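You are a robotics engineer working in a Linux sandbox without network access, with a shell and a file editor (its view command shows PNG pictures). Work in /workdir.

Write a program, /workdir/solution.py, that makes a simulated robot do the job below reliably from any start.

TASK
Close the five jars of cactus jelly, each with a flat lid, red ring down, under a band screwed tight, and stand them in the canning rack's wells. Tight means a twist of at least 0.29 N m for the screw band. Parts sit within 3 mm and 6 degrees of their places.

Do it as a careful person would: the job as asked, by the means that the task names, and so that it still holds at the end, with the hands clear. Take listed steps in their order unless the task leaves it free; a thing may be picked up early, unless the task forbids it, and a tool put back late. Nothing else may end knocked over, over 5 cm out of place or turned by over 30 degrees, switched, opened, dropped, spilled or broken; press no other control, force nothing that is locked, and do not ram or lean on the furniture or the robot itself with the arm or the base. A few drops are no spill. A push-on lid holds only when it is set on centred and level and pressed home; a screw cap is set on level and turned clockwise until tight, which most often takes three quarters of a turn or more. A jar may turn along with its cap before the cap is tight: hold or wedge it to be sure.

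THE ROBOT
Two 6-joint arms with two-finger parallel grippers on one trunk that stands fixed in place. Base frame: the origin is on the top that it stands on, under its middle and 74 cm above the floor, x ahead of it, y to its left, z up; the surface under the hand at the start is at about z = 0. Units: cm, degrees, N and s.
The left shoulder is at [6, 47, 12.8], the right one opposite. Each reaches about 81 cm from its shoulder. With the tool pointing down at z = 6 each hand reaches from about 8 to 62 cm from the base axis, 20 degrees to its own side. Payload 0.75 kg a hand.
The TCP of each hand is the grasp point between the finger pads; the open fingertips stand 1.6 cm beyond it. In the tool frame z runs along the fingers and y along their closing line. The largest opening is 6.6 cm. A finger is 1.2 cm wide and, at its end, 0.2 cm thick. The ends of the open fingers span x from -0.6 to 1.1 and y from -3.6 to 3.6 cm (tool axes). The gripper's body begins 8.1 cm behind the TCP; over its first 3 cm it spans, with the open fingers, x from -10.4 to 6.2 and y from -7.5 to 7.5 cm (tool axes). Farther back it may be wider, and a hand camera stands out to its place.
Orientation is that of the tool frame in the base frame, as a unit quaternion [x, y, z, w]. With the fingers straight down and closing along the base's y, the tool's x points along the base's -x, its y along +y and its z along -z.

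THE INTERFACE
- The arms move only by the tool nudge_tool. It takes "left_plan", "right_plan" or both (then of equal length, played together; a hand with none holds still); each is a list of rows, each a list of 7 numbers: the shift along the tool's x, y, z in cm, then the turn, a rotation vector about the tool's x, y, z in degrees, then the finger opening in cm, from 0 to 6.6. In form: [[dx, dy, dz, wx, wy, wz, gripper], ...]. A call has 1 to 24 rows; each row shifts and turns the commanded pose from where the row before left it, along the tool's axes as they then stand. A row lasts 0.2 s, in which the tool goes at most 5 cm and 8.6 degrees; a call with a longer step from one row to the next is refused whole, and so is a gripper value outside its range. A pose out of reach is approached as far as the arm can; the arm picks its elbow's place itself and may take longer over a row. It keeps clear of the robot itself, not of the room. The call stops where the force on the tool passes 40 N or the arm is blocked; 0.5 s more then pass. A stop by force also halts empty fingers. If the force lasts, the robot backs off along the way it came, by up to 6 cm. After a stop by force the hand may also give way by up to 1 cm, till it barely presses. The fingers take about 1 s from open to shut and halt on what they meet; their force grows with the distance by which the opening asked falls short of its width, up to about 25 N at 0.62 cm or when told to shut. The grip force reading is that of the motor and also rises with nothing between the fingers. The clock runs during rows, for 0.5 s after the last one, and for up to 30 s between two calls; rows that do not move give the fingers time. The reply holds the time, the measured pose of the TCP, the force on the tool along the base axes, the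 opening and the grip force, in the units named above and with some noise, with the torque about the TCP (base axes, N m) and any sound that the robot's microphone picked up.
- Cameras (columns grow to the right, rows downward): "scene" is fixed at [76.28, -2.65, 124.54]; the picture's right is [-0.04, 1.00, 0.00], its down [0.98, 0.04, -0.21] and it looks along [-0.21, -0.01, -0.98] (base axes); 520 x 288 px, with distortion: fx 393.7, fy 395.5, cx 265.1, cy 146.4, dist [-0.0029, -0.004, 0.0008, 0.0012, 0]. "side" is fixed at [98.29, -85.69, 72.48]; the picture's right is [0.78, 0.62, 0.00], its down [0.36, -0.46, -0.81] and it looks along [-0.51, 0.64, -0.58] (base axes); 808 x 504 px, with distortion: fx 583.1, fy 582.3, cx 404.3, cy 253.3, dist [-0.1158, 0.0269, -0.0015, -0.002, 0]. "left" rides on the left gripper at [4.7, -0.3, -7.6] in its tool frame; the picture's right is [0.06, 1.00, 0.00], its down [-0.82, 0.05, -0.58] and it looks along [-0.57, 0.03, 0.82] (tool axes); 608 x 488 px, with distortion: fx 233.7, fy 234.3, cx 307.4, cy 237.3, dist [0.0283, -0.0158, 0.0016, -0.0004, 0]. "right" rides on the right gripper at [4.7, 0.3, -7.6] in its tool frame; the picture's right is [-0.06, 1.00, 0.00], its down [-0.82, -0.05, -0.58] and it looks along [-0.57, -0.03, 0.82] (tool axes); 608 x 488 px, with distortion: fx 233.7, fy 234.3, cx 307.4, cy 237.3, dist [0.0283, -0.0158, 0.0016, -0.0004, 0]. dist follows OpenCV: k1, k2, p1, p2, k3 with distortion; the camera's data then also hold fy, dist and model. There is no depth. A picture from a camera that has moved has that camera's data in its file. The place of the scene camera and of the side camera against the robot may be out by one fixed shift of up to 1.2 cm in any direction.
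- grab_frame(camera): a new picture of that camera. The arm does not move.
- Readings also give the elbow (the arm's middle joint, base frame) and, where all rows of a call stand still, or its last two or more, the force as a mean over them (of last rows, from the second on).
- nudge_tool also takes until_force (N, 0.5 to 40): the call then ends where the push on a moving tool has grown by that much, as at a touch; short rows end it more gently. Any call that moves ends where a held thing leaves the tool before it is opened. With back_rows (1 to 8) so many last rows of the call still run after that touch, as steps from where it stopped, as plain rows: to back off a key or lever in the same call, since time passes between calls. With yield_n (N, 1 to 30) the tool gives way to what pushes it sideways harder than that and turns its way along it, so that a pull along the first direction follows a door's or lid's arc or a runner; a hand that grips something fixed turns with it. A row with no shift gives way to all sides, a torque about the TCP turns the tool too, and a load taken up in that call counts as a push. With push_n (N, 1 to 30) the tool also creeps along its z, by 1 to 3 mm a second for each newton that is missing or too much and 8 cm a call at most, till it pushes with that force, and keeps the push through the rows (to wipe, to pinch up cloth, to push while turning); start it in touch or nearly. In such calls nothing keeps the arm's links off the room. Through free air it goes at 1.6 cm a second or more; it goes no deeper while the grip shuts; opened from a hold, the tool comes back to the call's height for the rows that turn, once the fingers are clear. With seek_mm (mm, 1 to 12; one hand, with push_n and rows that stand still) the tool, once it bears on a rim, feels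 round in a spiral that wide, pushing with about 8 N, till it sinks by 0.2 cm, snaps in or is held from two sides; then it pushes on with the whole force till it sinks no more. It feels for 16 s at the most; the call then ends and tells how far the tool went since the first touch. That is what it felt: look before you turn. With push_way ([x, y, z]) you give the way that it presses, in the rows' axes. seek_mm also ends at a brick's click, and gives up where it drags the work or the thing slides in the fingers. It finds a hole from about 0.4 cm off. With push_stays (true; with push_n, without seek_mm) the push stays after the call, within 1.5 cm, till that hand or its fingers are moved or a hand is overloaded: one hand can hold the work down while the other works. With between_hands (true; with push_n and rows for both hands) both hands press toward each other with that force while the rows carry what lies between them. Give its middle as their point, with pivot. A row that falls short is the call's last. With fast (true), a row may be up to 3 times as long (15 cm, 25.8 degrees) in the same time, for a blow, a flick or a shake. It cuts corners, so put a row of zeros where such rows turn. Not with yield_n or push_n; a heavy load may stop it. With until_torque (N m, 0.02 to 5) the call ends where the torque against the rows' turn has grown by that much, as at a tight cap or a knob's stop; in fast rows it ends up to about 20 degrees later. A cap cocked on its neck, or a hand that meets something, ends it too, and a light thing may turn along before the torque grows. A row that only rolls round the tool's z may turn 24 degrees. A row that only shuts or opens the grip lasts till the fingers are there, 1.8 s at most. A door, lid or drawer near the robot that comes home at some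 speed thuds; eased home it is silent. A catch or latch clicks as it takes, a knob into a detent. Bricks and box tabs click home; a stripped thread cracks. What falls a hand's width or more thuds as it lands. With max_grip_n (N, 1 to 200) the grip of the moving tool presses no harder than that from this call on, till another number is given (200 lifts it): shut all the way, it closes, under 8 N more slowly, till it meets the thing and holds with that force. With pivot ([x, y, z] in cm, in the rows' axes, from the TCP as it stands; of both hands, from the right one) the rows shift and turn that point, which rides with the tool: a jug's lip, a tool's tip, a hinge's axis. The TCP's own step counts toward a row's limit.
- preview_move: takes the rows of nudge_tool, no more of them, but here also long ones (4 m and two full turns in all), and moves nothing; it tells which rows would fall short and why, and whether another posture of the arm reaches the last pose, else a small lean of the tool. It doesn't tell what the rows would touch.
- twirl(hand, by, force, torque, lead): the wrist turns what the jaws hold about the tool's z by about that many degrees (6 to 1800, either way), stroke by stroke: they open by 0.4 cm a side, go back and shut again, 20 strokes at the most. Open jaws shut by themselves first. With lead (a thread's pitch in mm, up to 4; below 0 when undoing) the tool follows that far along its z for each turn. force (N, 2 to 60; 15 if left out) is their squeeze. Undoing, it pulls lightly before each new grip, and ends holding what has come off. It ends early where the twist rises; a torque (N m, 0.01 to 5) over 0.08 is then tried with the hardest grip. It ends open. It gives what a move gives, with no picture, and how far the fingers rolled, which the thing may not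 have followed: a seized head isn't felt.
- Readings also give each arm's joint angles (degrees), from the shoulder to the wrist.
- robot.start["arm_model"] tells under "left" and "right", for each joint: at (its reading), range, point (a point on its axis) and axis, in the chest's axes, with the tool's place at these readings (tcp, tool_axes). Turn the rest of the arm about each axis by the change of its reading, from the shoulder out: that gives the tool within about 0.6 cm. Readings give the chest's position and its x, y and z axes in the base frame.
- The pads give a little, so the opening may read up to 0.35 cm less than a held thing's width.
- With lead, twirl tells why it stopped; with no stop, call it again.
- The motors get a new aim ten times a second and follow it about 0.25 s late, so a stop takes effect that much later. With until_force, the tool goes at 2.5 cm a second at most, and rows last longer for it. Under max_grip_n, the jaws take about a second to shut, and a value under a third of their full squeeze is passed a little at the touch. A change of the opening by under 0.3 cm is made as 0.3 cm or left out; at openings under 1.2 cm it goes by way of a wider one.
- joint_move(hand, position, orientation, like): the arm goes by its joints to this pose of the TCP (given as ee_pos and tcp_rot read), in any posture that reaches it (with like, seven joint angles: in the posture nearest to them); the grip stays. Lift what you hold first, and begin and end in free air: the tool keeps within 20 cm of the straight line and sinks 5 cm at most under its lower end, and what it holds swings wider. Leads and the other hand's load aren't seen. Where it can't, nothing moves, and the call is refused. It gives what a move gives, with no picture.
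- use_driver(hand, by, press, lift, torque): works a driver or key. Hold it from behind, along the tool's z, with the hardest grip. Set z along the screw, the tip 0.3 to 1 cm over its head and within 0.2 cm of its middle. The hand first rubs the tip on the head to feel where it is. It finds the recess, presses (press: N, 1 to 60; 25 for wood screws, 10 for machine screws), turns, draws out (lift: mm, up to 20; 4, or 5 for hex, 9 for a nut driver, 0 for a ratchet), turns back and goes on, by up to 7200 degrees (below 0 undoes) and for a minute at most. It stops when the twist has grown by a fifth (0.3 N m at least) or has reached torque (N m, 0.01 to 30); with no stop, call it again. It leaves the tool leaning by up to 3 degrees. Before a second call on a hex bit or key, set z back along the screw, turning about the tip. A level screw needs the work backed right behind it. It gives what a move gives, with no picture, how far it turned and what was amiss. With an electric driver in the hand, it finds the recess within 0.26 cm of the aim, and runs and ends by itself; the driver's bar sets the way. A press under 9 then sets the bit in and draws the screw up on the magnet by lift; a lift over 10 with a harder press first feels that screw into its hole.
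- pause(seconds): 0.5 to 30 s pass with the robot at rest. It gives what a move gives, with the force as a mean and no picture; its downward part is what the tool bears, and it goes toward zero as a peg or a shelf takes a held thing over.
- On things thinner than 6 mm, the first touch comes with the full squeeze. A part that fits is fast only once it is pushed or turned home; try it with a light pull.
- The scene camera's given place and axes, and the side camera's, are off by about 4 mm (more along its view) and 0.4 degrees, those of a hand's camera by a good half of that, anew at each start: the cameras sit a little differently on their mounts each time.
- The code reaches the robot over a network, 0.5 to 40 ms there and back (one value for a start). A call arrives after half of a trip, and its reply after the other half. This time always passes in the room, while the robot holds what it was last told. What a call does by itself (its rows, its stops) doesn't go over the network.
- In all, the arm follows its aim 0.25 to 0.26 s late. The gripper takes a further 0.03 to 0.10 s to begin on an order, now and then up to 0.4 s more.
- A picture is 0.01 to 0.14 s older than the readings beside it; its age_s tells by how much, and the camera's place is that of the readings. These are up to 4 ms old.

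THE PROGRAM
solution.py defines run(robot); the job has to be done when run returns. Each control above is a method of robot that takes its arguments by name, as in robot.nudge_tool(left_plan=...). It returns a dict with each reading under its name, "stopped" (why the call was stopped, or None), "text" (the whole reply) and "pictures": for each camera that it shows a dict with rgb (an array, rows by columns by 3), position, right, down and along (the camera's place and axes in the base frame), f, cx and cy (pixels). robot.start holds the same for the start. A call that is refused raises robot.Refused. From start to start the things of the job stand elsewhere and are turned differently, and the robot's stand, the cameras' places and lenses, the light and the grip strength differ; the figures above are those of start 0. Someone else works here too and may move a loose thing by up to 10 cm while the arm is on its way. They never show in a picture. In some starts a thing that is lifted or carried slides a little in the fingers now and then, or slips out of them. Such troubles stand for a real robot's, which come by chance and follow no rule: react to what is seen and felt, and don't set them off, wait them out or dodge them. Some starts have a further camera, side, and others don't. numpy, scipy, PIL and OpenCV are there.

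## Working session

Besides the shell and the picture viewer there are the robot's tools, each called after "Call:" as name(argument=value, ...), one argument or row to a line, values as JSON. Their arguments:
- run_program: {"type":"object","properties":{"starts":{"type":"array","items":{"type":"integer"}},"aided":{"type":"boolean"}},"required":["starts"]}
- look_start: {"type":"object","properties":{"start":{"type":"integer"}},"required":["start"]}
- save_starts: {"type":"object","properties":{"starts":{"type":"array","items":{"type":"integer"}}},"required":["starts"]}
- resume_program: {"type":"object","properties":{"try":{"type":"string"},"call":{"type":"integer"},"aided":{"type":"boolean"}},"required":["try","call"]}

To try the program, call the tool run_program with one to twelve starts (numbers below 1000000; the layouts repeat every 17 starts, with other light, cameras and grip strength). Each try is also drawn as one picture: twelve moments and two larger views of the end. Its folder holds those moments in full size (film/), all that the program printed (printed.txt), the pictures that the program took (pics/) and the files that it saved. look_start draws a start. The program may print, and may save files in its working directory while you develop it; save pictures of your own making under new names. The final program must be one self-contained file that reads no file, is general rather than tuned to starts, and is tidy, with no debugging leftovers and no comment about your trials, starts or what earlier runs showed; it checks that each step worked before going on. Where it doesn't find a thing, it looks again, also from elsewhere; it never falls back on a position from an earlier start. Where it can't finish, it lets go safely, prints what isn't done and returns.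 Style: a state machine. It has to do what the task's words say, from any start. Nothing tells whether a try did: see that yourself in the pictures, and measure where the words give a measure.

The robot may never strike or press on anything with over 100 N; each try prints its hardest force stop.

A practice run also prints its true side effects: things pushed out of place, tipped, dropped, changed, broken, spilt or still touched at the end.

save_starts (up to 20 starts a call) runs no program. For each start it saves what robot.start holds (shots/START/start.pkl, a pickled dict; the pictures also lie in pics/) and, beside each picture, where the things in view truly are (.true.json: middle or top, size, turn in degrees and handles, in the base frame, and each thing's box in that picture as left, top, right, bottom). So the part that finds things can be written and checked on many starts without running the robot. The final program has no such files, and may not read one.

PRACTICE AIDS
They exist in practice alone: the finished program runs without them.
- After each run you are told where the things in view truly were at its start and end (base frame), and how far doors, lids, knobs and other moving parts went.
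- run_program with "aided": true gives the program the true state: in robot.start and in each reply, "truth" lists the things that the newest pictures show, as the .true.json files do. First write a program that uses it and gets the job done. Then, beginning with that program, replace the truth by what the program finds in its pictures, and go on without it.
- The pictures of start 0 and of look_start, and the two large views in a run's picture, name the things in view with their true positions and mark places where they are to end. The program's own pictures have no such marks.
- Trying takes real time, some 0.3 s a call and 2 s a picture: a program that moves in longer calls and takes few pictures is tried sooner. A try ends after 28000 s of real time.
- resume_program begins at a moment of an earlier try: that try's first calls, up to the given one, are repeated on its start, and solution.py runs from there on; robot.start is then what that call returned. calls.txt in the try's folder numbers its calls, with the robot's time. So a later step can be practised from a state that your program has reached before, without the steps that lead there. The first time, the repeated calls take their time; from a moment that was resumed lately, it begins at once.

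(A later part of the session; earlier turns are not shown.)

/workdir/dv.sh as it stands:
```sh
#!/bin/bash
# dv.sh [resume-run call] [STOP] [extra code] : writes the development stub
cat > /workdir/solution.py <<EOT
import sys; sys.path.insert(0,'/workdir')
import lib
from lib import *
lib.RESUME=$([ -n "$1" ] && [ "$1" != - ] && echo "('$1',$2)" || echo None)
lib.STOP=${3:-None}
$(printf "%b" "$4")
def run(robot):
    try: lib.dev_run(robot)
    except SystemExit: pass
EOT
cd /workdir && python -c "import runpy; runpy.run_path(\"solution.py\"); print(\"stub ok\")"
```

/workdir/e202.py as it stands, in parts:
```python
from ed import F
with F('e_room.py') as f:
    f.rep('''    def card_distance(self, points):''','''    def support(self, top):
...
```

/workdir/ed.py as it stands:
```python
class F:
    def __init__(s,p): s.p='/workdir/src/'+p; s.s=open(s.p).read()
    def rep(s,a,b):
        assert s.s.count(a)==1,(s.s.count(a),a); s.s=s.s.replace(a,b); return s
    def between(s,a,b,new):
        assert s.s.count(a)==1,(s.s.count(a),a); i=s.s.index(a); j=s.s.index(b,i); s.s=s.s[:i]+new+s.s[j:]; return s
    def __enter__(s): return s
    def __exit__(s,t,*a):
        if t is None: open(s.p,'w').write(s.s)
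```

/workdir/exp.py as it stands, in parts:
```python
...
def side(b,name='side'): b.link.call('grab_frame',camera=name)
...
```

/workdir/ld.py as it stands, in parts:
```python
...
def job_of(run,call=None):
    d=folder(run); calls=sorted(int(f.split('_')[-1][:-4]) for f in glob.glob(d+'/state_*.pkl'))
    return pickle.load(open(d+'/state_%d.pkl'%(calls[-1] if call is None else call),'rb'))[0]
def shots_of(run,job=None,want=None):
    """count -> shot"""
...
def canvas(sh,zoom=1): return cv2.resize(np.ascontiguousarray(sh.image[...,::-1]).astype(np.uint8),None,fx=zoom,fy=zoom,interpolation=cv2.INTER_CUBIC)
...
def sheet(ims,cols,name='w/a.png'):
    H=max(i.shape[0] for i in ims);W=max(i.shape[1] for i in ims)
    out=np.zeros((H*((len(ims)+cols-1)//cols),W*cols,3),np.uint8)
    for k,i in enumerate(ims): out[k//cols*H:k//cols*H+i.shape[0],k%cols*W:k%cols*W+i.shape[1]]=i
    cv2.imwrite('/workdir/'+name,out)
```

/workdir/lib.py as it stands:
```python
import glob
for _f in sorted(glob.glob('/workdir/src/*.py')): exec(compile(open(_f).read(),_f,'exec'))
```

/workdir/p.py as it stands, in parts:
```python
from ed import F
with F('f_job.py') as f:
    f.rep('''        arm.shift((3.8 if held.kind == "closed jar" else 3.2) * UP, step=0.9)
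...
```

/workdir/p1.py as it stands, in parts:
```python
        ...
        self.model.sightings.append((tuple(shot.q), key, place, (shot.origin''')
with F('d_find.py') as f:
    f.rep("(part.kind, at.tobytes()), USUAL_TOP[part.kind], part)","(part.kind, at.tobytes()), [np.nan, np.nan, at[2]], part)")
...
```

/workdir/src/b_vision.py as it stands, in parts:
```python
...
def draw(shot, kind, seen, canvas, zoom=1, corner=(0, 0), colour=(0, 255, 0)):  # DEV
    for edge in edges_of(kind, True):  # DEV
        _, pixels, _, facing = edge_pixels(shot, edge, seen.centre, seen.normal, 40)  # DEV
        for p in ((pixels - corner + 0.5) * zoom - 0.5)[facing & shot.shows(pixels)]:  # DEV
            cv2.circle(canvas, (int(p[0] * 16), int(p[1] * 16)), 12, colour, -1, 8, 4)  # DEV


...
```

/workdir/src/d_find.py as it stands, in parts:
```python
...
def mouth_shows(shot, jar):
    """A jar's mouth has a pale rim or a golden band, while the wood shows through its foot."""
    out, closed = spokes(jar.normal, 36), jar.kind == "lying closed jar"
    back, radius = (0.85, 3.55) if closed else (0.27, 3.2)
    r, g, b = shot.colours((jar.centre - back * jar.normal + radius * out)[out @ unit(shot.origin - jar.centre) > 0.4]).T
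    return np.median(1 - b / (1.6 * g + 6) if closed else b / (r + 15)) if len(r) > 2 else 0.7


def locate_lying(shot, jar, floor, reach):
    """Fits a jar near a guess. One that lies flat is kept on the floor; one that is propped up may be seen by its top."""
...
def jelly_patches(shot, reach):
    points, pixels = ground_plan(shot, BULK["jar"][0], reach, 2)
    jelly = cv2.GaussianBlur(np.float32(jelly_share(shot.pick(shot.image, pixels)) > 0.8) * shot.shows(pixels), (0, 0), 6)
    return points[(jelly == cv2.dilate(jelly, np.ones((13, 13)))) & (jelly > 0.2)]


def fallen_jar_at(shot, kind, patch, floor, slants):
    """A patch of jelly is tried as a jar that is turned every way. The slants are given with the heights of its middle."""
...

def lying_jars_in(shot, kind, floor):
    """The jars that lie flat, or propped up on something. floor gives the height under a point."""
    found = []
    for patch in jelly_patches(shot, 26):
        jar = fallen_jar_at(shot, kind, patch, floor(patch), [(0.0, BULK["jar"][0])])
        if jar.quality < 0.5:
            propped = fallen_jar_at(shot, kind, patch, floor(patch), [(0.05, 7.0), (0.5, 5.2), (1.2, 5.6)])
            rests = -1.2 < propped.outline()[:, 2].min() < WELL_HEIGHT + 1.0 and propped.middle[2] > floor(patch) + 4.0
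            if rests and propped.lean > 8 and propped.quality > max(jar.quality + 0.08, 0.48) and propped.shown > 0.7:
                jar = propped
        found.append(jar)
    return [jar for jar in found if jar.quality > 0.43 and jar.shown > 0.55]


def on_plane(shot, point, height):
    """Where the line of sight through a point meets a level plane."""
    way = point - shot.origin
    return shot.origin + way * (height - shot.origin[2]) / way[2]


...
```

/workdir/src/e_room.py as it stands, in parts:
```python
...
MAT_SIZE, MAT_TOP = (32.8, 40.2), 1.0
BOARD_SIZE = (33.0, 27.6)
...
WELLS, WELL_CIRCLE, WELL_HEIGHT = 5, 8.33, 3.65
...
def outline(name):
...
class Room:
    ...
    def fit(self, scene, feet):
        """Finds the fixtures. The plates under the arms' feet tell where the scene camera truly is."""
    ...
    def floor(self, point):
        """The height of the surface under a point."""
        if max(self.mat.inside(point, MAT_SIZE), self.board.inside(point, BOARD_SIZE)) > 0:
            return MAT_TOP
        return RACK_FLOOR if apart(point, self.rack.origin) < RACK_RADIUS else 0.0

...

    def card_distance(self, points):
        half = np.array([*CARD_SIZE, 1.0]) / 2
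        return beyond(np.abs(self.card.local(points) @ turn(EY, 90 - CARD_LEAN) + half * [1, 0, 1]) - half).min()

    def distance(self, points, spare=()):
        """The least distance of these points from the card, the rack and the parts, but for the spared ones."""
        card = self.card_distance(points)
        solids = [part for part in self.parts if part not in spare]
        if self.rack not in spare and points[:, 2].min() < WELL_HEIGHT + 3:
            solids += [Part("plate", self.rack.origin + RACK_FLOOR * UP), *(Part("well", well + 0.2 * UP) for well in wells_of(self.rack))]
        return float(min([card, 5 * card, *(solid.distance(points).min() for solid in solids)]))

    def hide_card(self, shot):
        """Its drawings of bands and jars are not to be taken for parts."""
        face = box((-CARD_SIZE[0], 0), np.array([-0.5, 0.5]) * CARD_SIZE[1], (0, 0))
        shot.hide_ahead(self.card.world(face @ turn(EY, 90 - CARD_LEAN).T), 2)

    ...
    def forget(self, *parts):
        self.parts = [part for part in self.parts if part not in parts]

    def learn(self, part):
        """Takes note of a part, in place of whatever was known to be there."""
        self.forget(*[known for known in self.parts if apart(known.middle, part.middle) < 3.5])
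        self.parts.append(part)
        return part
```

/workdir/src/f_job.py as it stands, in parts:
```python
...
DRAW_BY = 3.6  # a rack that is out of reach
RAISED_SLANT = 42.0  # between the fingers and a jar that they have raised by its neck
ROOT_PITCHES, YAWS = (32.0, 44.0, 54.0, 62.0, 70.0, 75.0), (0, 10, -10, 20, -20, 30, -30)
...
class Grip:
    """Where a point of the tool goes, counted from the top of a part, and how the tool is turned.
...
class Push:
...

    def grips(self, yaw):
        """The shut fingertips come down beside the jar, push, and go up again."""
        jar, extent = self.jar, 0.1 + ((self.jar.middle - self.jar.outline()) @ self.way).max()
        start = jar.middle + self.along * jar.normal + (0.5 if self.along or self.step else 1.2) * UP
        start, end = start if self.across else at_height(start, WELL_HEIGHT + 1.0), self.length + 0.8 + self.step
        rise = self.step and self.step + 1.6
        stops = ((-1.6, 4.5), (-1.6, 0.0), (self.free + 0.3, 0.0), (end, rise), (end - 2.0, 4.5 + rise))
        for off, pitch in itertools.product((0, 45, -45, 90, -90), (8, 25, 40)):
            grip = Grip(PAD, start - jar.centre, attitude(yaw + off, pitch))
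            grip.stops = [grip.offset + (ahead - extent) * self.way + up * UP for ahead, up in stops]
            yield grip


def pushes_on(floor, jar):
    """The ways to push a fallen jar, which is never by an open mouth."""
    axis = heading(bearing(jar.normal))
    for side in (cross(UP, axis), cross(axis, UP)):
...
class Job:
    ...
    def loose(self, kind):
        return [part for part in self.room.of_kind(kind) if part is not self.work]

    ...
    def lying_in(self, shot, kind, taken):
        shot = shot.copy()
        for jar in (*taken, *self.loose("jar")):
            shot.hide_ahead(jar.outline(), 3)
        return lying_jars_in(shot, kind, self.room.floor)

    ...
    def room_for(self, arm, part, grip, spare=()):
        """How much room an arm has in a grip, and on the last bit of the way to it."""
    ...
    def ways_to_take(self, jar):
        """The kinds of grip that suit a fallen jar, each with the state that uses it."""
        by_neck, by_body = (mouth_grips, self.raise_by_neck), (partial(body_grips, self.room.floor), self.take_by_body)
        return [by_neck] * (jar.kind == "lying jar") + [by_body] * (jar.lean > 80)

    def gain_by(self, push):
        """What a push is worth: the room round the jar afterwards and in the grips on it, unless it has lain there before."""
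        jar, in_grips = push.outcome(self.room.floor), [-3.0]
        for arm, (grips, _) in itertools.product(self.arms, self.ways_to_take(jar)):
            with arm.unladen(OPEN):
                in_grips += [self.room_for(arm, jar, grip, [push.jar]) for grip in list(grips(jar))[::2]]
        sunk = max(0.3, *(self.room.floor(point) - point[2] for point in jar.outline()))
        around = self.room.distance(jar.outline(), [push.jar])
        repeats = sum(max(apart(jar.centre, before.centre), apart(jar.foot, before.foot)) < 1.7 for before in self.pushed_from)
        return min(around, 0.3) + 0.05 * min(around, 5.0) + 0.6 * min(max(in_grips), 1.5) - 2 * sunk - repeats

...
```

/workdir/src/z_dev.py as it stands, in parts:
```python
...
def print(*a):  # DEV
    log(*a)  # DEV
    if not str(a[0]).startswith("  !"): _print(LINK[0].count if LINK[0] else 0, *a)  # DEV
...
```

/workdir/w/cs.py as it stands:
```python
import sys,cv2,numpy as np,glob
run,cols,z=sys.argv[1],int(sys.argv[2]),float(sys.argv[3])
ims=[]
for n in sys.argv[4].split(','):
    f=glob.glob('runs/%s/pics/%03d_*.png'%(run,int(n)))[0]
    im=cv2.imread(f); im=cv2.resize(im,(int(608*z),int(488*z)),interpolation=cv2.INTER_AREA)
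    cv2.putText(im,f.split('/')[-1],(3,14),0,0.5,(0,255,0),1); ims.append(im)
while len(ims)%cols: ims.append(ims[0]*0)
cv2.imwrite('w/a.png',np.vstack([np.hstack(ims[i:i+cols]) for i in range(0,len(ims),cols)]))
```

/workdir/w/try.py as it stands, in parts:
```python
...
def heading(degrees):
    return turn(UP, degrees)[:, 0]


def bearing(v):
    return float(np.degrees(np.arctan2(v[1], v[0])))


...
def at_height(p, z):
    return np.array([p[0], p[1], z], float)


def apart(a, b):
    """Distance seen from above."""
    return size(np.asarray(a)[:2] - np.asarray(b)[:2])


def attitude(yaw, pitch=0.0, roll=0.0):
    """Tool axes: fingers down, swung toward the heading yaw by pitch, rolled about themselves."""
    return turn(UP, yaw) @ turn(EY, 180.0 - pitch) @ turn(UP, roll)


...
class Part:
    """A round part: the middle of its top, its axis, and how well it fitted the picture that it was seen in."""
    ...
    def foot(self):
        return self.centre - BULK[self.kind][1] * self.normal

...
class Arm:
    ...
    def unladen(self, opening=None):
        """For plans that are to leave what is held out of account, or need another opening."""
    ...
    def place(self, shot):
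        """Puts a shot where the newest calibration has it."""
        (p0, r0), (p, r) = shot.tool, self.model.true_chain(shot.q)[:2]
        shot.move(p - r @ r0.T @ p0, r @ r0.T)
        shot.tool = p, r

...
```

View /workdir/w/a.png

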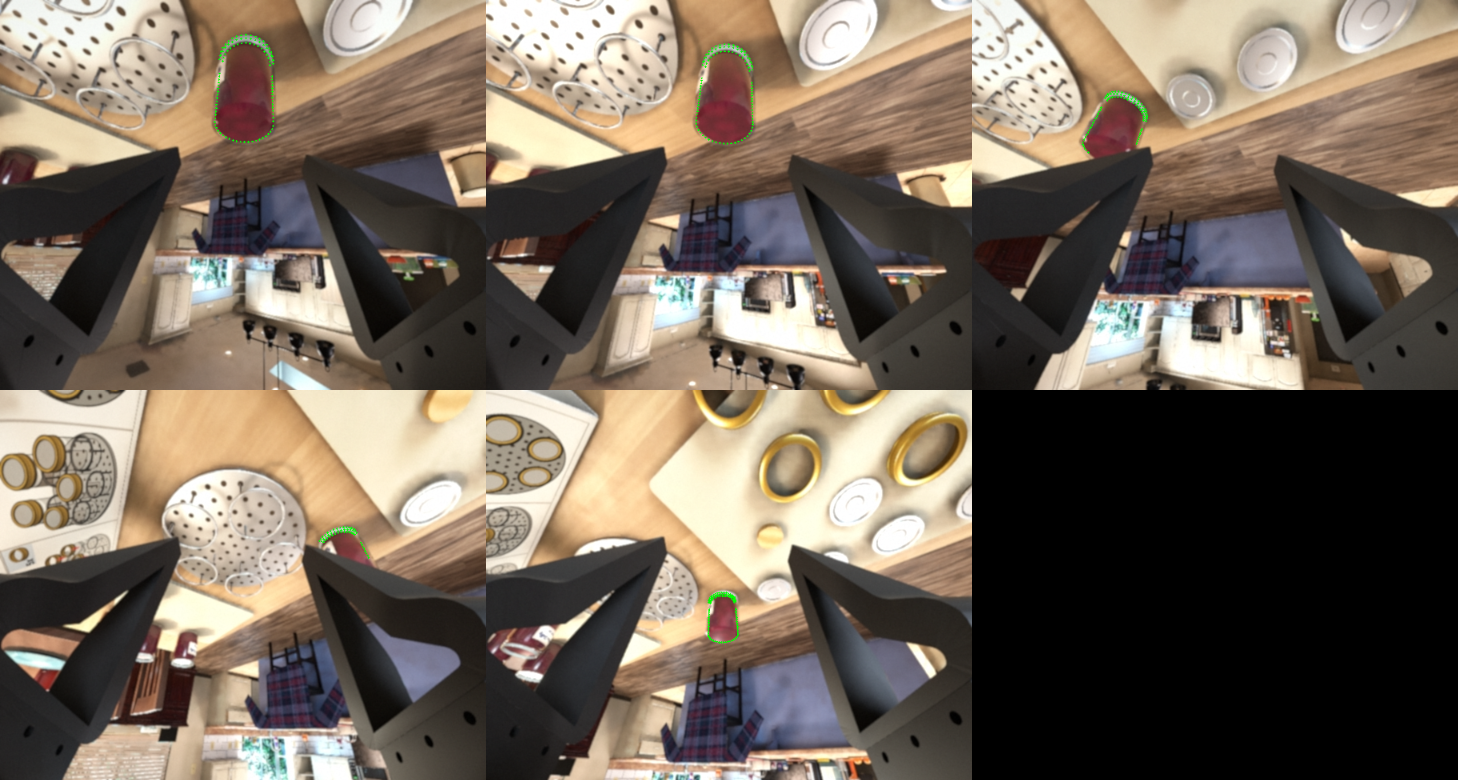

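```bash
cd /workdir && sed -n 1,11p src/e_room.py && python - <<'E'
from ed import F
with F('d_find.py') as f:
    f.rep('''def lying_jars_in(shot, kind, floor):
    """The jars that lie flat, or propped up on something. floor gives the height under a point."""
''','''def inverted_jar_at(shot, kind, patch, floor):
    """The jar that stands on its mouth, if a patch of jelly is one."""
    mouths = [at_height(on_plane(shot, patch, height), floor(patch)) for height in (3.4, 5.5, 7.5)]
    jar = max((locate_lying(shot, Part(kind, mouth, -UP), 0.0, 2.5) for mouth in mouths), key=lambda fit: fit.quality * fit.shown)
    if jar.lean > 172 and abs(jar.centre[2] - floor(jar.centre)) < 0.8 and jar.shown > 0.7:
        if mouth_shows(shot, jar) > mouth_shows(shot, Part(kind, jar.foot, -jar.normal)) + 0.15:
            return jar


def lying_jars_in(shot, kind, floor):
    """The jars that lie flat, are propped up on something or stand upside down. floor gives the height under a point."""
''')
    f.rep('''                jar = propped
''','''                jar = propped
            if (inverted := inverted_jar_at(shot, kind, patch, floor)) and inverted.quality > jar.quality + 0.08:
                jar = inverted
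''')
with F('e_room.py') as f:
    f.rep('''    def card_distance(self, points):''','''    def overhang(self, point):
        """How far a point lies beyond the mat and the board, where the top may end."""
        return max(point[0] - max(self.mat.origin[0] + MAT_SIZE[0] / 2, self.board.origin[0] + BOARD_SIZE[0] / 2), 0.0)

    def card_distance(self, points):''')
with F('f_job.py') as f:
    f.rep('''    def grips(self, yaw):
        """The shut fingertips come down beside the jar, push, and go up again."""
        jar, extent = self.jar, 0.1 + ((self.jar.middle - self.jar.outline()) @ self.way).max()
        start = jar.middle + self.along * jar.normal + (0.5 if self.along or self.step else 1.2) * UP
        start, end = start if self.across else at_height(start, WELL_HEIGHT + 1.0), self.length + 0.8 + self.step
        rise = self.step and self.step + 1.6
        stops = ((-1.6, 4.5), (-1.6, 0.0), (self.free + 0.3, 0.0), (end, rise), (end - 2.0, 4.5 + rise))
        for off, pitch in itertools.product((0, 45, -45, 90, -90), (8, 25, 40)):
            grip = Grip(PAD, start - jar.centre, attitude(yaw + off, pitch))
            grip.stops = [grip.offset + (ahead - extent) * self.way + up * UP for ahead, up in stops]
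            yield grip


def pushes_on(floor, jar):
    """The ways to push a fallen jar, which is never by an open mouth."""
''','''    def course(self):
        """The point of the jar's axis that the push aims at, and the fingertips' stops: how far past the touch, and how far up."""
        start = self.jar.middle + self.along * self.jar.normal + (0.5 if self.along or self.step else 1.2) * UP
        end, rise = self.length + 0.8 + self.step, self.step and self.step + 1.6
        stops = (-1.6, 4.5), (-1.6, 0.0), (self.free + 0.3, 0.0), (end, rise), (end - 2.0, 4.5 + rise)
        return start if self.across else at_height(start, WELL_HEIGHT + 1.0), stops

    def grips(self, yaw):
        """The shut fingertips come down beside the jar, push, and go up again."""
        (start, stops), extent = self.course(), 0.1 + ((self.jar.middle - self.jar.outline()) @ self.way).max()
        for off, pitch in itertools.product((0, 45, -45, 90, -90), (8, 25, 40)):
            grip = Grip(PAD, start - self.jar.centre, attitude(yaw + off, pitch))
            grip.stops = [grip.offset + (ahead - extent) * self.way + up * UP for ahead, up in stops]
            yield grip


class Tipping(Push):
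    """A jar that stands on its mouth is laid on its side. The fingertips follow its upper end round the edge of the mouth."""

    def outcome(self, floor):
        radius, height = BULK[self.jar.kind]
        mouth = self.jar.centre + radius * self.way
        return Part(self.jar.kind, at_height(mouth, floor(mouth + height / 2 * self.way) + radius), -self.way)

    def course(self):
        return self.jar.foot - 1.5 * UP, ((-1.6, 4.5), (-1.6, 0.0), (0.3, 0.0), (4.2, 1.8), (7.6, 2.2))


def pushes_on(floor, jar):
    """The ways to push a fallen jar, which is never by an open mouth."""
    if jar.lean > INVERTED:
        yield from (Tipping(jar, heading(yaw)) for yaw in range(0, 360, 15))
        return
''')
    f.rep('''RAISED_SLANT = 42.0 ''','''INVERTED = 165.0  # the lean beyond which a jar stands on its mouth
RAISED_SLANT = 42.0 ''')
    f.rep('''        return [by_neck] * (jar.kind == "lying jar") + [by_body] * (jar.lean > 80)''','''        return [by_neck] * (jar.kind == "lying jar") + [by_body] * (jar.lean > 80) if jar.lean < INVERTED else []''')
    f.rep('''        return min(around, 0.3) + 0.05 * min(around, 5.0) + 0.6 * min(max(in_grips), 1.5) - 2 * sunk - repeats''','''        risks = 2 * sunk + repeats + self.room.overhang(jar.middle + 3 * EX)
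        return min(around, 0.3) + 0.05 * min(around, 5.0) + 0.6 * min(max(in_grips), 1.5) - risks''')
    f.rep('''"""What a push is worth: the room round the jar afterwards and in the grips on it, unless it has lain there before."""''','''"""What a push is worth: the room round the jar afterwards and in the grips on it, unless that is a poor place for it."""''')
E
cat > w/t122.py <<'E'
import sys; sys.path.insert(0,'/workdir')
from ld import *
import time
tot=hit=0
for run in sys.argv[1:]:
    job=job_of(run); S=shots_of(run,want=lambda c,h:not h)
    keys=[c for c in S if S[c].hand=='right'][::3][:9]+[c for c in S if S[c].hand=='left'][-12::4]
    for c in keys:
        sh=S[c]; job.room.hide_card(sh)
        if c<60: getattr(job,sh.hand).place(sh)
        for kind in ('lying jar','lying closed jar'):
            for patch in jelly_patches(sh,26):
                j=inverted_jar_at(sh,kind,patch,job.room.floor); tot+=1
                if j and j.quality>0.38:
                    flat=fallen_jar_at(sh,kind,patch,job.room.floor(patch),[(0.0,3.4)])
                    print(run,c,kind,j.middle,'q %.2f flat %.2f'%(j.quality,flat.quality),flush=True); hit+=1
print(tot,hit)
E
ls runs | grep "^109" | tr '\n' ' '; (time python w/t122.py 109_start238 109_start242 109_start245 109_start249 > w/o1.txt) 2>&1 | grep real & python w/t122.py 109_start239 109_start240 109_start253 109_start244 > w/o2.txt; wait; cat w/o1.txt w/o2.txt
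```

```text
# ---------------------------------------------------------------- the fixtures

CARD_SIZE, CARD_LEAN = (30.4, 42.0), 28.0
MAT_SIZE, MAT_TOP = (32.8, 40.2), 1.0
BOARD_SIZE = (33.0, 27.6)
RACK_RADIUS, RACK_FLOOR = 12.3, 0.8
WELLS, WELL_CIRCLE, WELL_HEIGHT = 5, 8.33, 3.65


109_start238 109_start239 109_start240 109_start241 109_start242 109_start243 109_start244 109_start245 109_start246 109_start247 109_start249 109_start253 real	0m31.365s
109_start238 35 lying jar [ 56.03 -27.72   5.32] q 0.55 flat 0.30
109_start245 1159 lying jar [56.43 -7.31  5.43] q 0.39 flat 0.31
109_start249 35 lying jar [ 59.52 -36.69   5.39] q 0.61 flat 0.31
109_start249 56 lying jar [ 42.25 -37.23   5.54] q 0.55 flat 0.23
109_start249 1453 lying jar [60.87 -6.76  4.9 ] q 0.42 flat 0.44
152 5
109_start239 41 lying closed jar [ 37.4  -53.97   5.4 ] q 0.55 flat 0.23
109_start239 1200 lying jar [ 58.32 -15.41   4.96] q 0.45 flat 0.39
146 2
```

```bash
cd /workdir && python - <<'E'
from ed import F
with F('d_find.py') as f:
    f.between('''def inverted_jar_at(''','''def lying_jars_in(''','''def inverted_jar_at(shot, kind, patch, floor):
    """The jar that stands on its mouth, if that suits a patch of jelly better than one that stands on its foot."""
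    def fit(normal):
        half = BULK[kind][1] / 2
        tops = [at_height(on_plane(shot, patch, height), floor(patch) + half) + half * normal for height in (3.4, 5.5, 7.5)]
        return max((locate_lying(shot, Part(kind, top, normal), 0.0, 2.5) for top in tops), key=lambda jar: jar.quality * jar.shown)

    jar, upright = fit(-UP), fit(UP)
    stands = jar.lean > 172 and abs(jar.centre[2] - floor(jar.centre)) < 0.8 and jar.shown > 0.7
    rivals = (mouth_shows(shot, rival) for rival in (upright, Part(kind, jar.foot, -jar.normal)))
    if stands and jar.quality > upright.quality + 0.04 and mouth_shows(shot, jar) > max(rivals) + 0.15:
        return jar


''')
E
(python w/t122.py 109_start238 109_start242 109_start245 109_start249 109_start241 109_start243 > w/o1.txt) & python w/t122.py 109_start239 109_start240 109_start253 109_start244 109_start246 109_start247 > w/o2.txt; wait; cat w/o1.txt w/o2.txt
cat > w/t123.py <<'E'
import sys; sys.path.insert(0,'/workdir')
from ld import *
job=job_of('116_start260',55)
S=shots_of('121_start260')
for c,sh in S.items():
    job.room.hide_card(sh)
    for j in job.lying_in(sh,'lying jar',[]): print(c,j.middle,j.lean,j.quality); jar=j if c==57 else jar
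job.room.forget(job.work); job.room.learn(jar)
import time; t=time.time()
for p in pushes_on(job.room.floor,jar): print('%.0f %.2f'%(bearing(p.way),job.gain_by(p)),end=' | ')
print(time.time()-t, job.room.mat.origin, job.room.board.origin)
E
OFF=139 python w/t123.py
```

```text
109_start249 56 lying jar [ 42.25 -37.23   5.54] q 0.55 flat 0.23
220 1
109_start239 41 lying closed jar [ 37.4  -53.97   5.4 ] q 0.55 flat 0.23
218 1
57 [62.75  1.38  5.  ] 179.64723620029253 0.5070422535211268
61 [62.71  1.41  5.1 ] 179.54664265881863 0.49765258215962443
63 [62.99  0.83  4.5 ] 174.69407544755106 0.45664739884393063
67 [63.67  0.43  4.54] 175.34888573671452 0.5844748858447488
0 -5.72 | 15 -5.44 | 30 -4.62 | 45 -4.20 | 60 -1.85 | 75 -1.85 | 90 -1.85 | 105 -1.85 | 120 -1.86 | 135 -3.33 | 150 -2.86 | 165 -2.06 | 180 -4.14 | -165 -3.40 | -150 -4.29 | -135 -4.29 | -120 -4.29 | -105 -5.24 | -90 -2.86 | -75 -2.04 | -60 -1.98 | -45 -3.40 | -30 -4.64 | -15 -5.44 | 10.787053346633911 [52.4 28.1  0. ] [ 53.6 -42.    0. ]
```

```bash
cd /workdir && cat >> w/t123.py <<'E'
print([(p.kind,p.centre) for p in job.room.parts])
for p in pushes_on(job.room.floor,jar):
    j=p.outcome(job.room.floor); g=[-3]
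    for arm,(grips,_) in itertools.product(job.arms,job.ways_to_take(j)):
        with arm.unladen(OPEN): g.append(max([-3]+[job.room_for(arm,j,grip,[jar]) for grip in list(grips(j))[::2]]))
    print('%.0f'%bearing(p.way), j.middle, 'around %.2f'%job.room.distance(j.outline(),[jar]), np.array(g), job.room.overhang(j.middle+3*EX))
E
OFF=139 python w/t123.py | tail -25; cat > w/t124.py <<'E'
import sys; sys.path.insert(0,'/workdir')
from ld import *
ims=[]
for run,c,kind in (('109_start249',56,'lying jar'),('109_start239',41,'lying closed jar')):
    job=job_of(run); sh=shots_of(run,want=lambda k,h:k==c)[c]; job.room.hide_card(sh); job.right.place(sh); im=canvas(sh)
    for patch in jelly_patches(sh,26):
        if j:=inverted_jar_at(sh,kind,patch,job.room.floor): draw(sh,kind,j,im); print(patch,j.middle,j.shown,mouth_shows(sh,j))
    ims.append(im)
sheet(ims,2)
E
python w/t124.py
```

```text
[('band', array([35.06, 22.77,  2.63])), ('lid', array([63.29, 34.03,  2.62])), ('lid', array([63.59, 23.5 ,  2.58])), ('jar', array([ 49.43, -53.7 ,  10.59])), ('jar', array([ 42.  , -36.98,  10.63])), ('jar', array([ 60.87, -51.29,  10.59])), ('jar', array([ 39.4 , -51.94,  10.58])), ('band', array([45.6 , 24.19,  2.66])), ('band', array([52.77, 38.01,  2.68])), ('lid', array([62.73, 44.36,  2.86])), ('lid', array([54.98, 30.1 ,  1.66])), ('band', array([41.48, 32.98,  2.41])), ('band', array([36.15, 45.91,  2.7 ])), ('lid', array([51.37, 31.55,  4.39])), ('lying jar', array([62.77,  1.4 ,  0.2 ]))]
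0 [70.97  1.4   3.4 ] around 7.13 [-3 -3 -3 -3 -3] 3.870948421155049
15 [70.69  3.52  3.4 ] around 8.23 [-3 -3 -3 -3 -3] 3.591540196725404
30 [69.87  5.5   3.4 ] around 9.19 [-3 -3 -3 -3 -3] 2.7723567321874327
45 [68.57  7.19  3.4 ] around 8.77 [-3 -3 -3 -3 -3] 1.4692240268847456
60 [66.87  8.5   4.4 ] around 6.40 [-3 -3 -3 -3 -3] 0.0
75 [64.89  9.32  4.4 ] around 5.42 [-3 -3 -3 -3 -3] 0.0
90 [62.77  9.6   4.4 ] around 5.85 [-3 -3 -3 -3 -3] 0.0
105 [60.65  9.32  4.4 ] around 5.48 [-3 -3 -3 -3 -3] 0.0
120 [58.67  8.5   4.4 ] around 4.81 [-3 -3 -3 -3 -3] 0.0
135 [56.97  7.19  3.4 ] around 3.39 [-3 -3 -3 -3 -3] 0.0
150 [55.67  5.5   3.4 ] around 2.43 [-3 -3 -3 -3 -3] 0.0
165 [54.85  3.52  3.4 ] around 0.72 [-3 -3 -3 -3 -3] 0.0
180 [54.57  1.4   3.4 ] around -0.70 [-3 -3 -3 -3 -3] 0.0
-165 [54.85 -0.73  4.2 ] around -0.95 [-3 -3 -3 -3 -3] 0.0
-150 [55.67 -2.7   4.2 ] around -1.80 [-3 -3 -3 -3 -3] 0.0
-135 [56.97 -4.4   4.2 ] around -1.80 [-3 -3 -3 -3 -3] 0.0
-120 [58.67 -5.71  4.2 ] around -1.80 [-3 -3 -3 -3 -3] 0.0
-105 [60.65 -6.53  3.4 ] around -1.75 [-3 -3 -3 -3 -3] 0.0
-90 [62.77 -6.8   3.4 ] around -0.44 [-3 -3 -3 -3 -3] 0.0
-75 [64.89 -6.53  3.4 ] around 1.25 [-3 -3 -3 -3 -3] 0.0
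-60 [66.87 -5.71  3.4 ] around 2.39 [-3 -3 -3 -3 -3] 0.0
-45 [68.57 -4.4   3.4 ] around 3.45 [-3 -3 -3 -3 -3] 1.4692240268847456
-30 [69.87 -2.7   3.4 ] around 4.67 [-3 -3 -3 -3 -3] 2.7723567321874327
-15 [70.69 -0.73  3.4 ] around 5.93 [-3 -3 -3 -3 -3] 3.591540196725404
[ 45.66 -30.82   3.4 ] [ 42.25 -37.23   5.54] 0.9719626168224299 0.60240906
[ 34.76 -56.63   3.4 ] [ 37.4  -53.97   5.4 ] 1.0 0.7
```

View /workdir/w/a.png

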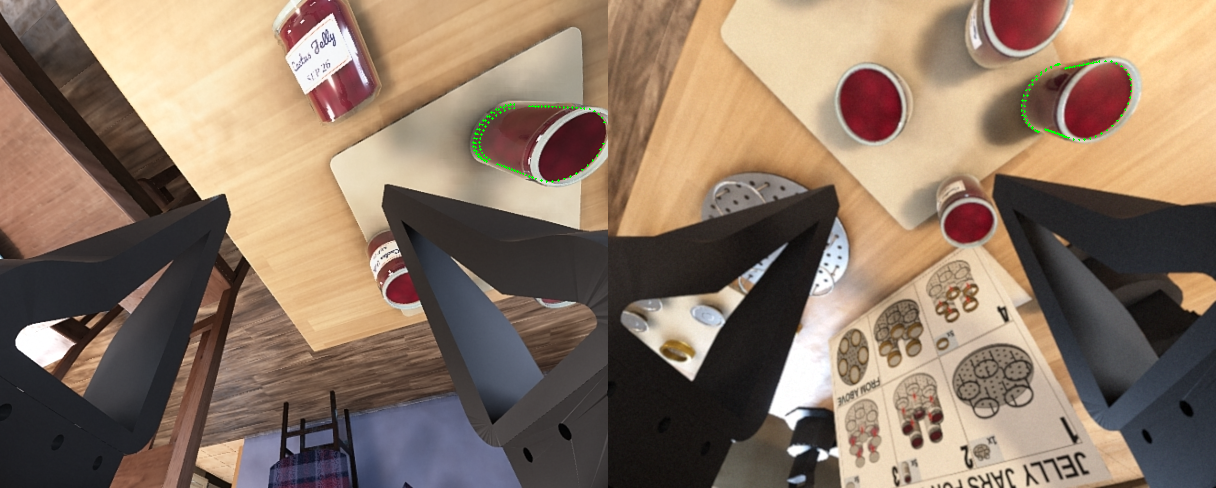

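```bash
cd /workdir && python - <<'E'
from ed import F
with F('d_find.py') as f:
    f.rep("mouth_shows(shot, jar) > max(rivals) + 0.15:","mouth_shows(shot, jar) > max(0.57, *rivals) + 0.15:")
with F('f_job.py') as f:
    f.rep('''        risks = 2 * sunk + repeats + self.room.overhang(jar.middle + 3 * EX)
''','''        stretch = max(min(apart(jar.middle, arm.shoulder) for arm in self.arms) - 60, 0)
        risks = 2 * sunk + repeats + 0.08 * stretch + self.room.overhang(jar.middle + 3 * EX)
''')
E
cat > w/x260.py <<'E'
def edit(job):
    job.room.forget(*[p for p in job.loose("lid") if p.centre[2]>4])
    job.room.learn(Part("lid",[64.0,13.1,2.58])); job.room.learn(Part("puck",[52.8,17.9,2.3]))
lib.EDIT=edit
E
./dv.sh 116_start260 55 "lambda job,name: name in ('set_lid',) or job.troubles>5" "exec(open('/workdir/w/x260.py').read())"
```

```text
stub ok
```

Call:
resume_program(
  try="116_start260",
  call=194,
  aided=true,
)

```text
start 260: the program ran to its end; ended at 618 s after 45 calls; force stops 0; side effects: cj leaflet is still touched; picture: runs/122_start260/film.png
truly, at the start (base frame, cm): canning rack middle [48.9, -11.1, 1.9], turned 87.0 degrees; jelly jar middle [49.4, -53.8, 5.8], turned -8.0 degrees; flat lid middle [64.0, 13.1, 2.4], turned 92.0 degrees; jelly jar middle [60.7, -30.5, 5.8], turned 121.0 degrees; flat lid middle [63.6, 23.5, 2.4], turned 92.0 degrees; jelly jar middle [60.8, -51.4, 5.8], turned 140.0 degrees; flat lid middle [63.3, 33.9, 2.4], turned 92.0 degrees; jelly jar middle [39.4, -52.1, 5.8], turned -86.0 degrees; flat lid middle [63.0, 44.3, 2.4], turned 92.0 degrees; jelly jar middle [42.0, -37.1, 5.8], turned 132.0 degrees; flat lid middle [52.8, 17.9, 2.4], turned 92.0 degrees; screw band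 middle [39.4, 10.7, 1.8], turned -171.0 degrees; screw band middle [35.4, 22.6, 1.7], turned -179.0 degrees; screw band middle [41.3, 33.2, 1.8], turned 92.0 degrees; screw band middle [36.4, 45.8, 1.6], turned -128.0 degrees; screw band middle [52.9, 37.8, 1.8], turned 75.0 degrees
truly, at the end (base frame, cm): canning rack middle [49.0, -11.0, 1.9], turned 88.0 degrees; jelly jar middle [49.4, -53.8, 5.8], turned -8.0 degrees; flat lid middle [64.0, 13.1, 2.4], turned 92.0 degrees; jelly jar middle [62.9, 1.1, 4.8], turned 140.0 degrees; flat lid middle [63.6, 23.5, 2.4], turned 92.0 degrees; jelly jar middle [60.8, -51.4, 5.8], turned 140.0 degrees; flat lid middle [63.3, 33.9, 2.4], turned 92.0 degrees; jelly jar middle [39.4, -52.1, 5.8], turned -86.0 degrees; flat lid middle [63.0, 44.3, 2.4], turned 92.0 degrees; jelly jar middle [42.0, -37.1, 5.8], turned 132.0 degrees; flat lid middle [55.2, 30.0, 1.2], turned 131.0 degrees; screw band middle [45.7, 24.1, 1.8], turned -154.0 degrees; screw band middle [35.4, 22.6, 1.7], turned -179.0 degrees; screw band middle [41.3, 33.2, 1.8], turned 92.0 degrees; screw band middle [36.4, 45.8, 1.6], turned -128.0 degrees; screw band middle [52.9, 37.8, 1.8], turned 75.0 degrees
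59 Trouble: no hand has room at the fallen jar
63 Trouble: no hand has room at the fallen jar
67 Trouble: no hand has room at the fallen jar
81 Trouble: no hand has room at the fallen jar
89 Trouble: no hand has room at the fallen jar
100 Trouble: the fallen jar is not where it was
```

```bash
cd /workdir; cut -c1-170 runs/122_start260/log.txt | head -50;  cut -c1-170 runs/122_start260/log.txt | grep -v " push " | tail -32; python w/cs.py 122_start260 3 0.8 $(ls runs/122_start260/pics | grep "t.png" | sort -n | tail -6 | awk -F_ '{printf "%d,", $1}' | sed 's/,$//')
```

```text
55 == find_work t 389 real 0
57 look left [62.9  1.1  4. ] None
57 found lying jar [62.77  1.41  0.23] lean 179.6 q 0.51 1.00 | true [62.9, 1.1, 4.8] d [-0.16  0.29  0.23] tilt 180
57 == next_step t 393 real 7
57 == stand_up t 393 real 7
59 lying lying jar [62.77  1.44  0.25] lean 179.4 q 0.52 1.00 | true [62.9, 1.1, 4.8] d [-0.18  0.34  0.25] tilt 180
59 == push_clear t 399 real 11
59 push [1. 0. 0.] 0.0 0.0 gain -7.26 (False, np.float64(-inf))
59 push [0.97 0.26 0.  ] 0.0 0.0 gain -6.91 (False, np.float64(-inf))
59 push [0.87 0.5  0.  ] 0.0 0.0 gain -6.01 (False, np.float64(-inf))
59 push [0.71 0.71 0.  ] 0.0 0.0 gain -5.53 (False, np.float64(-inf))
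59 push [0.5  0.87 0.  ] 0.0 0.0 gain -3.06 (False, -inf)
59 push [0.26 0.97 0.  ] 0.0 0.0 gain -2.89 (False, -inf)
59 push [0. 1. 0.] 0.0 0.0 gain -2.74 (False, -inf)
59 push [-0.26  0.97  0.  ] 0.0 0.0 gain -2.61 (False, -inf)
59 push [-0.5   0.87  0.  ] 0.0 0.0 gain -2.48 (False, -inf)
59 push [-0.71  0.71  0.  ] 0.0 0.0 gain -3.74 (False, np.float64(-inf))
59 push [-0.87  0.5   0.  ] 0.0 0.0 gain -3.23 (False, np.float64(-inf))
59 push [-0.97  0.26  0.  ] 0.0 0.0 gain -2.49 (False, -inf)
59 push [-1.  0.  0.] 0.0 0.0 gain -4.13 (False, np.float64(-inf))
59 push [-0.97 -0.26  0.  ] 0.0 0.0 gain -3.98 (False, -inf)
59 push [-0.87 -0.5   0.  ] 0.0 0.0 gain -4.81 (False, -inf)
59 push [-0.71 -0.71  0.  ] 0.0 0.0 gain -4.80 (False, -inf)
59 push [-0.5  -0.87  0.  ] 0.0 0.0 gain -4.84 (False, -inf)
59 push [-0.26 -0.97  0.  ] 0.0 0.0 gain -5.88 (False, np.float64(-inf))
59 push [-0. -1.  0.] 0.0 0.0 gain -3.64 (False, -inf)
59 push [ 0.26 -0.97  0.  ] 0.0 0.0 gain -2.96 (False, -inf)
59 push [ 0.5  -0.87  0.  ] 0.0 0.0 gain -3.07 (False, -inf)
59 push [ 0.71 -0.71  0.  ] 0.0 0.0 gain -4.65 (False, np.float64(-inf))
59 push [ 0.87 -0.5   0.  ] 0.0 0.0 gain -6.06 (False, np.float64(-inf))
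59 push [ 0.97 -0.26  0.  ] 0.0 0.0 gain -7.00 (False, np.float64(-inf))
59 Trouble: no hand has room at the fallen jar
59 == regroup t 399 real 34
59 == next_step t 399 real 34
59 == find_work t 399 real 34
61 look left [62.72  1.44  4.  ] None
61 found lying jar [63.1   0.81 -0.15] lean 177.7 q 0.52 1.00 | true [62.9, 1.1, 4.8] d [ 0.3  -0.12 -0.15] tilt 180
61 == next_step t 424 real 51
61 == stand_up t 424 real 51
63 lying lying jar [63.04  0.84 -0.08] lean 177.5 q 0.48 1.00 | true [62.9, 1.1, 4.8] d [ 0.17 -0.05 -0.08] tilt 180
63 == push_clear t 429 real 55
63 push [1. 0. 0.] 0.0 0.0 gain -7.58 (False, np.float64(-inf))
63 push [0.97 0.26 0.  ] 0.0 0.0 gain -7.19 (False, np.float64(-inf))
63 push [0.87 0.5  0.  ] 0.0 0.0 gain -6.30 (False, np.float64(-inf))
63 push [0.71 0.71 0.  ] 0.0 0.0 gain -4.93 (False, np.float64(-inf))
63 push [0.5  0.87 0.  ] 0.0 0.0 gain -4.65 (False, np.float64(-inf))
63 push [0.26 0.97 0.  ] 0.0 0.0 gain -2.94 (False, -inf)
63 push [0. 1. 0.] 0.0 0.0 gain -2.78 (False, -inf)
63 push [-0.26  0.97  0.  ] 0.0 0.0 gain -2.65 (False, -inf)
63 push [-0.5   0.87  0.  ] 0.0 0.0 gain -3.94 (False, np.float64(-inf))
75 look left [62. 18.  4.] None
77 look left [42.  0.  4.] None
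79 look left [42. 18.  4.] None
79 found lying jar [63.46  0.09 -0.16] lean 174.9 q 0.57 1.00 | true [62.9, 1.1, 4.8] d [ 0.6  -0.59 -0.18] tilt 180
79 == next_step t 515 real 170
79 == stand_up t 515 real 170
81 lying lying jar [62.95  0.84 -0.26] lean 176.7 q 0.41 1.00 | true [62.9, 1.1, 4.8] d [ 0.33 -0.22 -0.26] tilt 180
81 == push_clear t 521 real 174
81 Trouble: no hand has room at the fallen jar
81 == regroup t 521 real 196
81 == next_step t 521 real 196
81 == find_work t 521 real 196
83 look left [63.23  0.88  4.  ] None
87 look left [62.3   1.86  3.4 ] None
87 found lying jar [63.25  0.94 -0.09] lean 177.4 q 0.47 1.00 | true [62.9, 1.1, 4.8] d [ 0.28  0.05 -0.1 ] tilt 180
87 == next_step t 558 real 222
87 == stand_up t 558 real 222
89 lying lying jar [63.15  0.88 -0.05] lean 177.1 q 0.45 1.00 | true [62.9, 1.1, 4.8] d [ 0.19  0.01 -0.06] tilt 180
89 == push_clear t 564 real 225
89 Trouble: no hand has room at the fallen jar
89 == regroup t 564 real 248
89 == next_step t 564 real 248
89 == find_work t 564 real 248
91 look left [63.09  1.11  4.  ] None
95 look left [62.3   1.86  3.4 ] None
97 look left [62. 18.  4.] None
97 found lying jar [62.36  1.49  3.4 ] lean 90.0 q 0.46 0.62 | true [62.9, 1.1, 4.8] d [ 1.68 -3.86 -1.4 ] tilt 180
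97 == next_step t 607 real 281
97 == stand_up t 607 real 281
100 lying lying jar [61.7   3.54  3.4 ] lean 90.0 q 0.18 1.00 | true [62.9, 1.1, 4.8] d [ 1.13 -1.76 -1.4 ] tilt 180
100 Trouble: the fallen jar is not where it was
100 == regroup t 618 real 288
```

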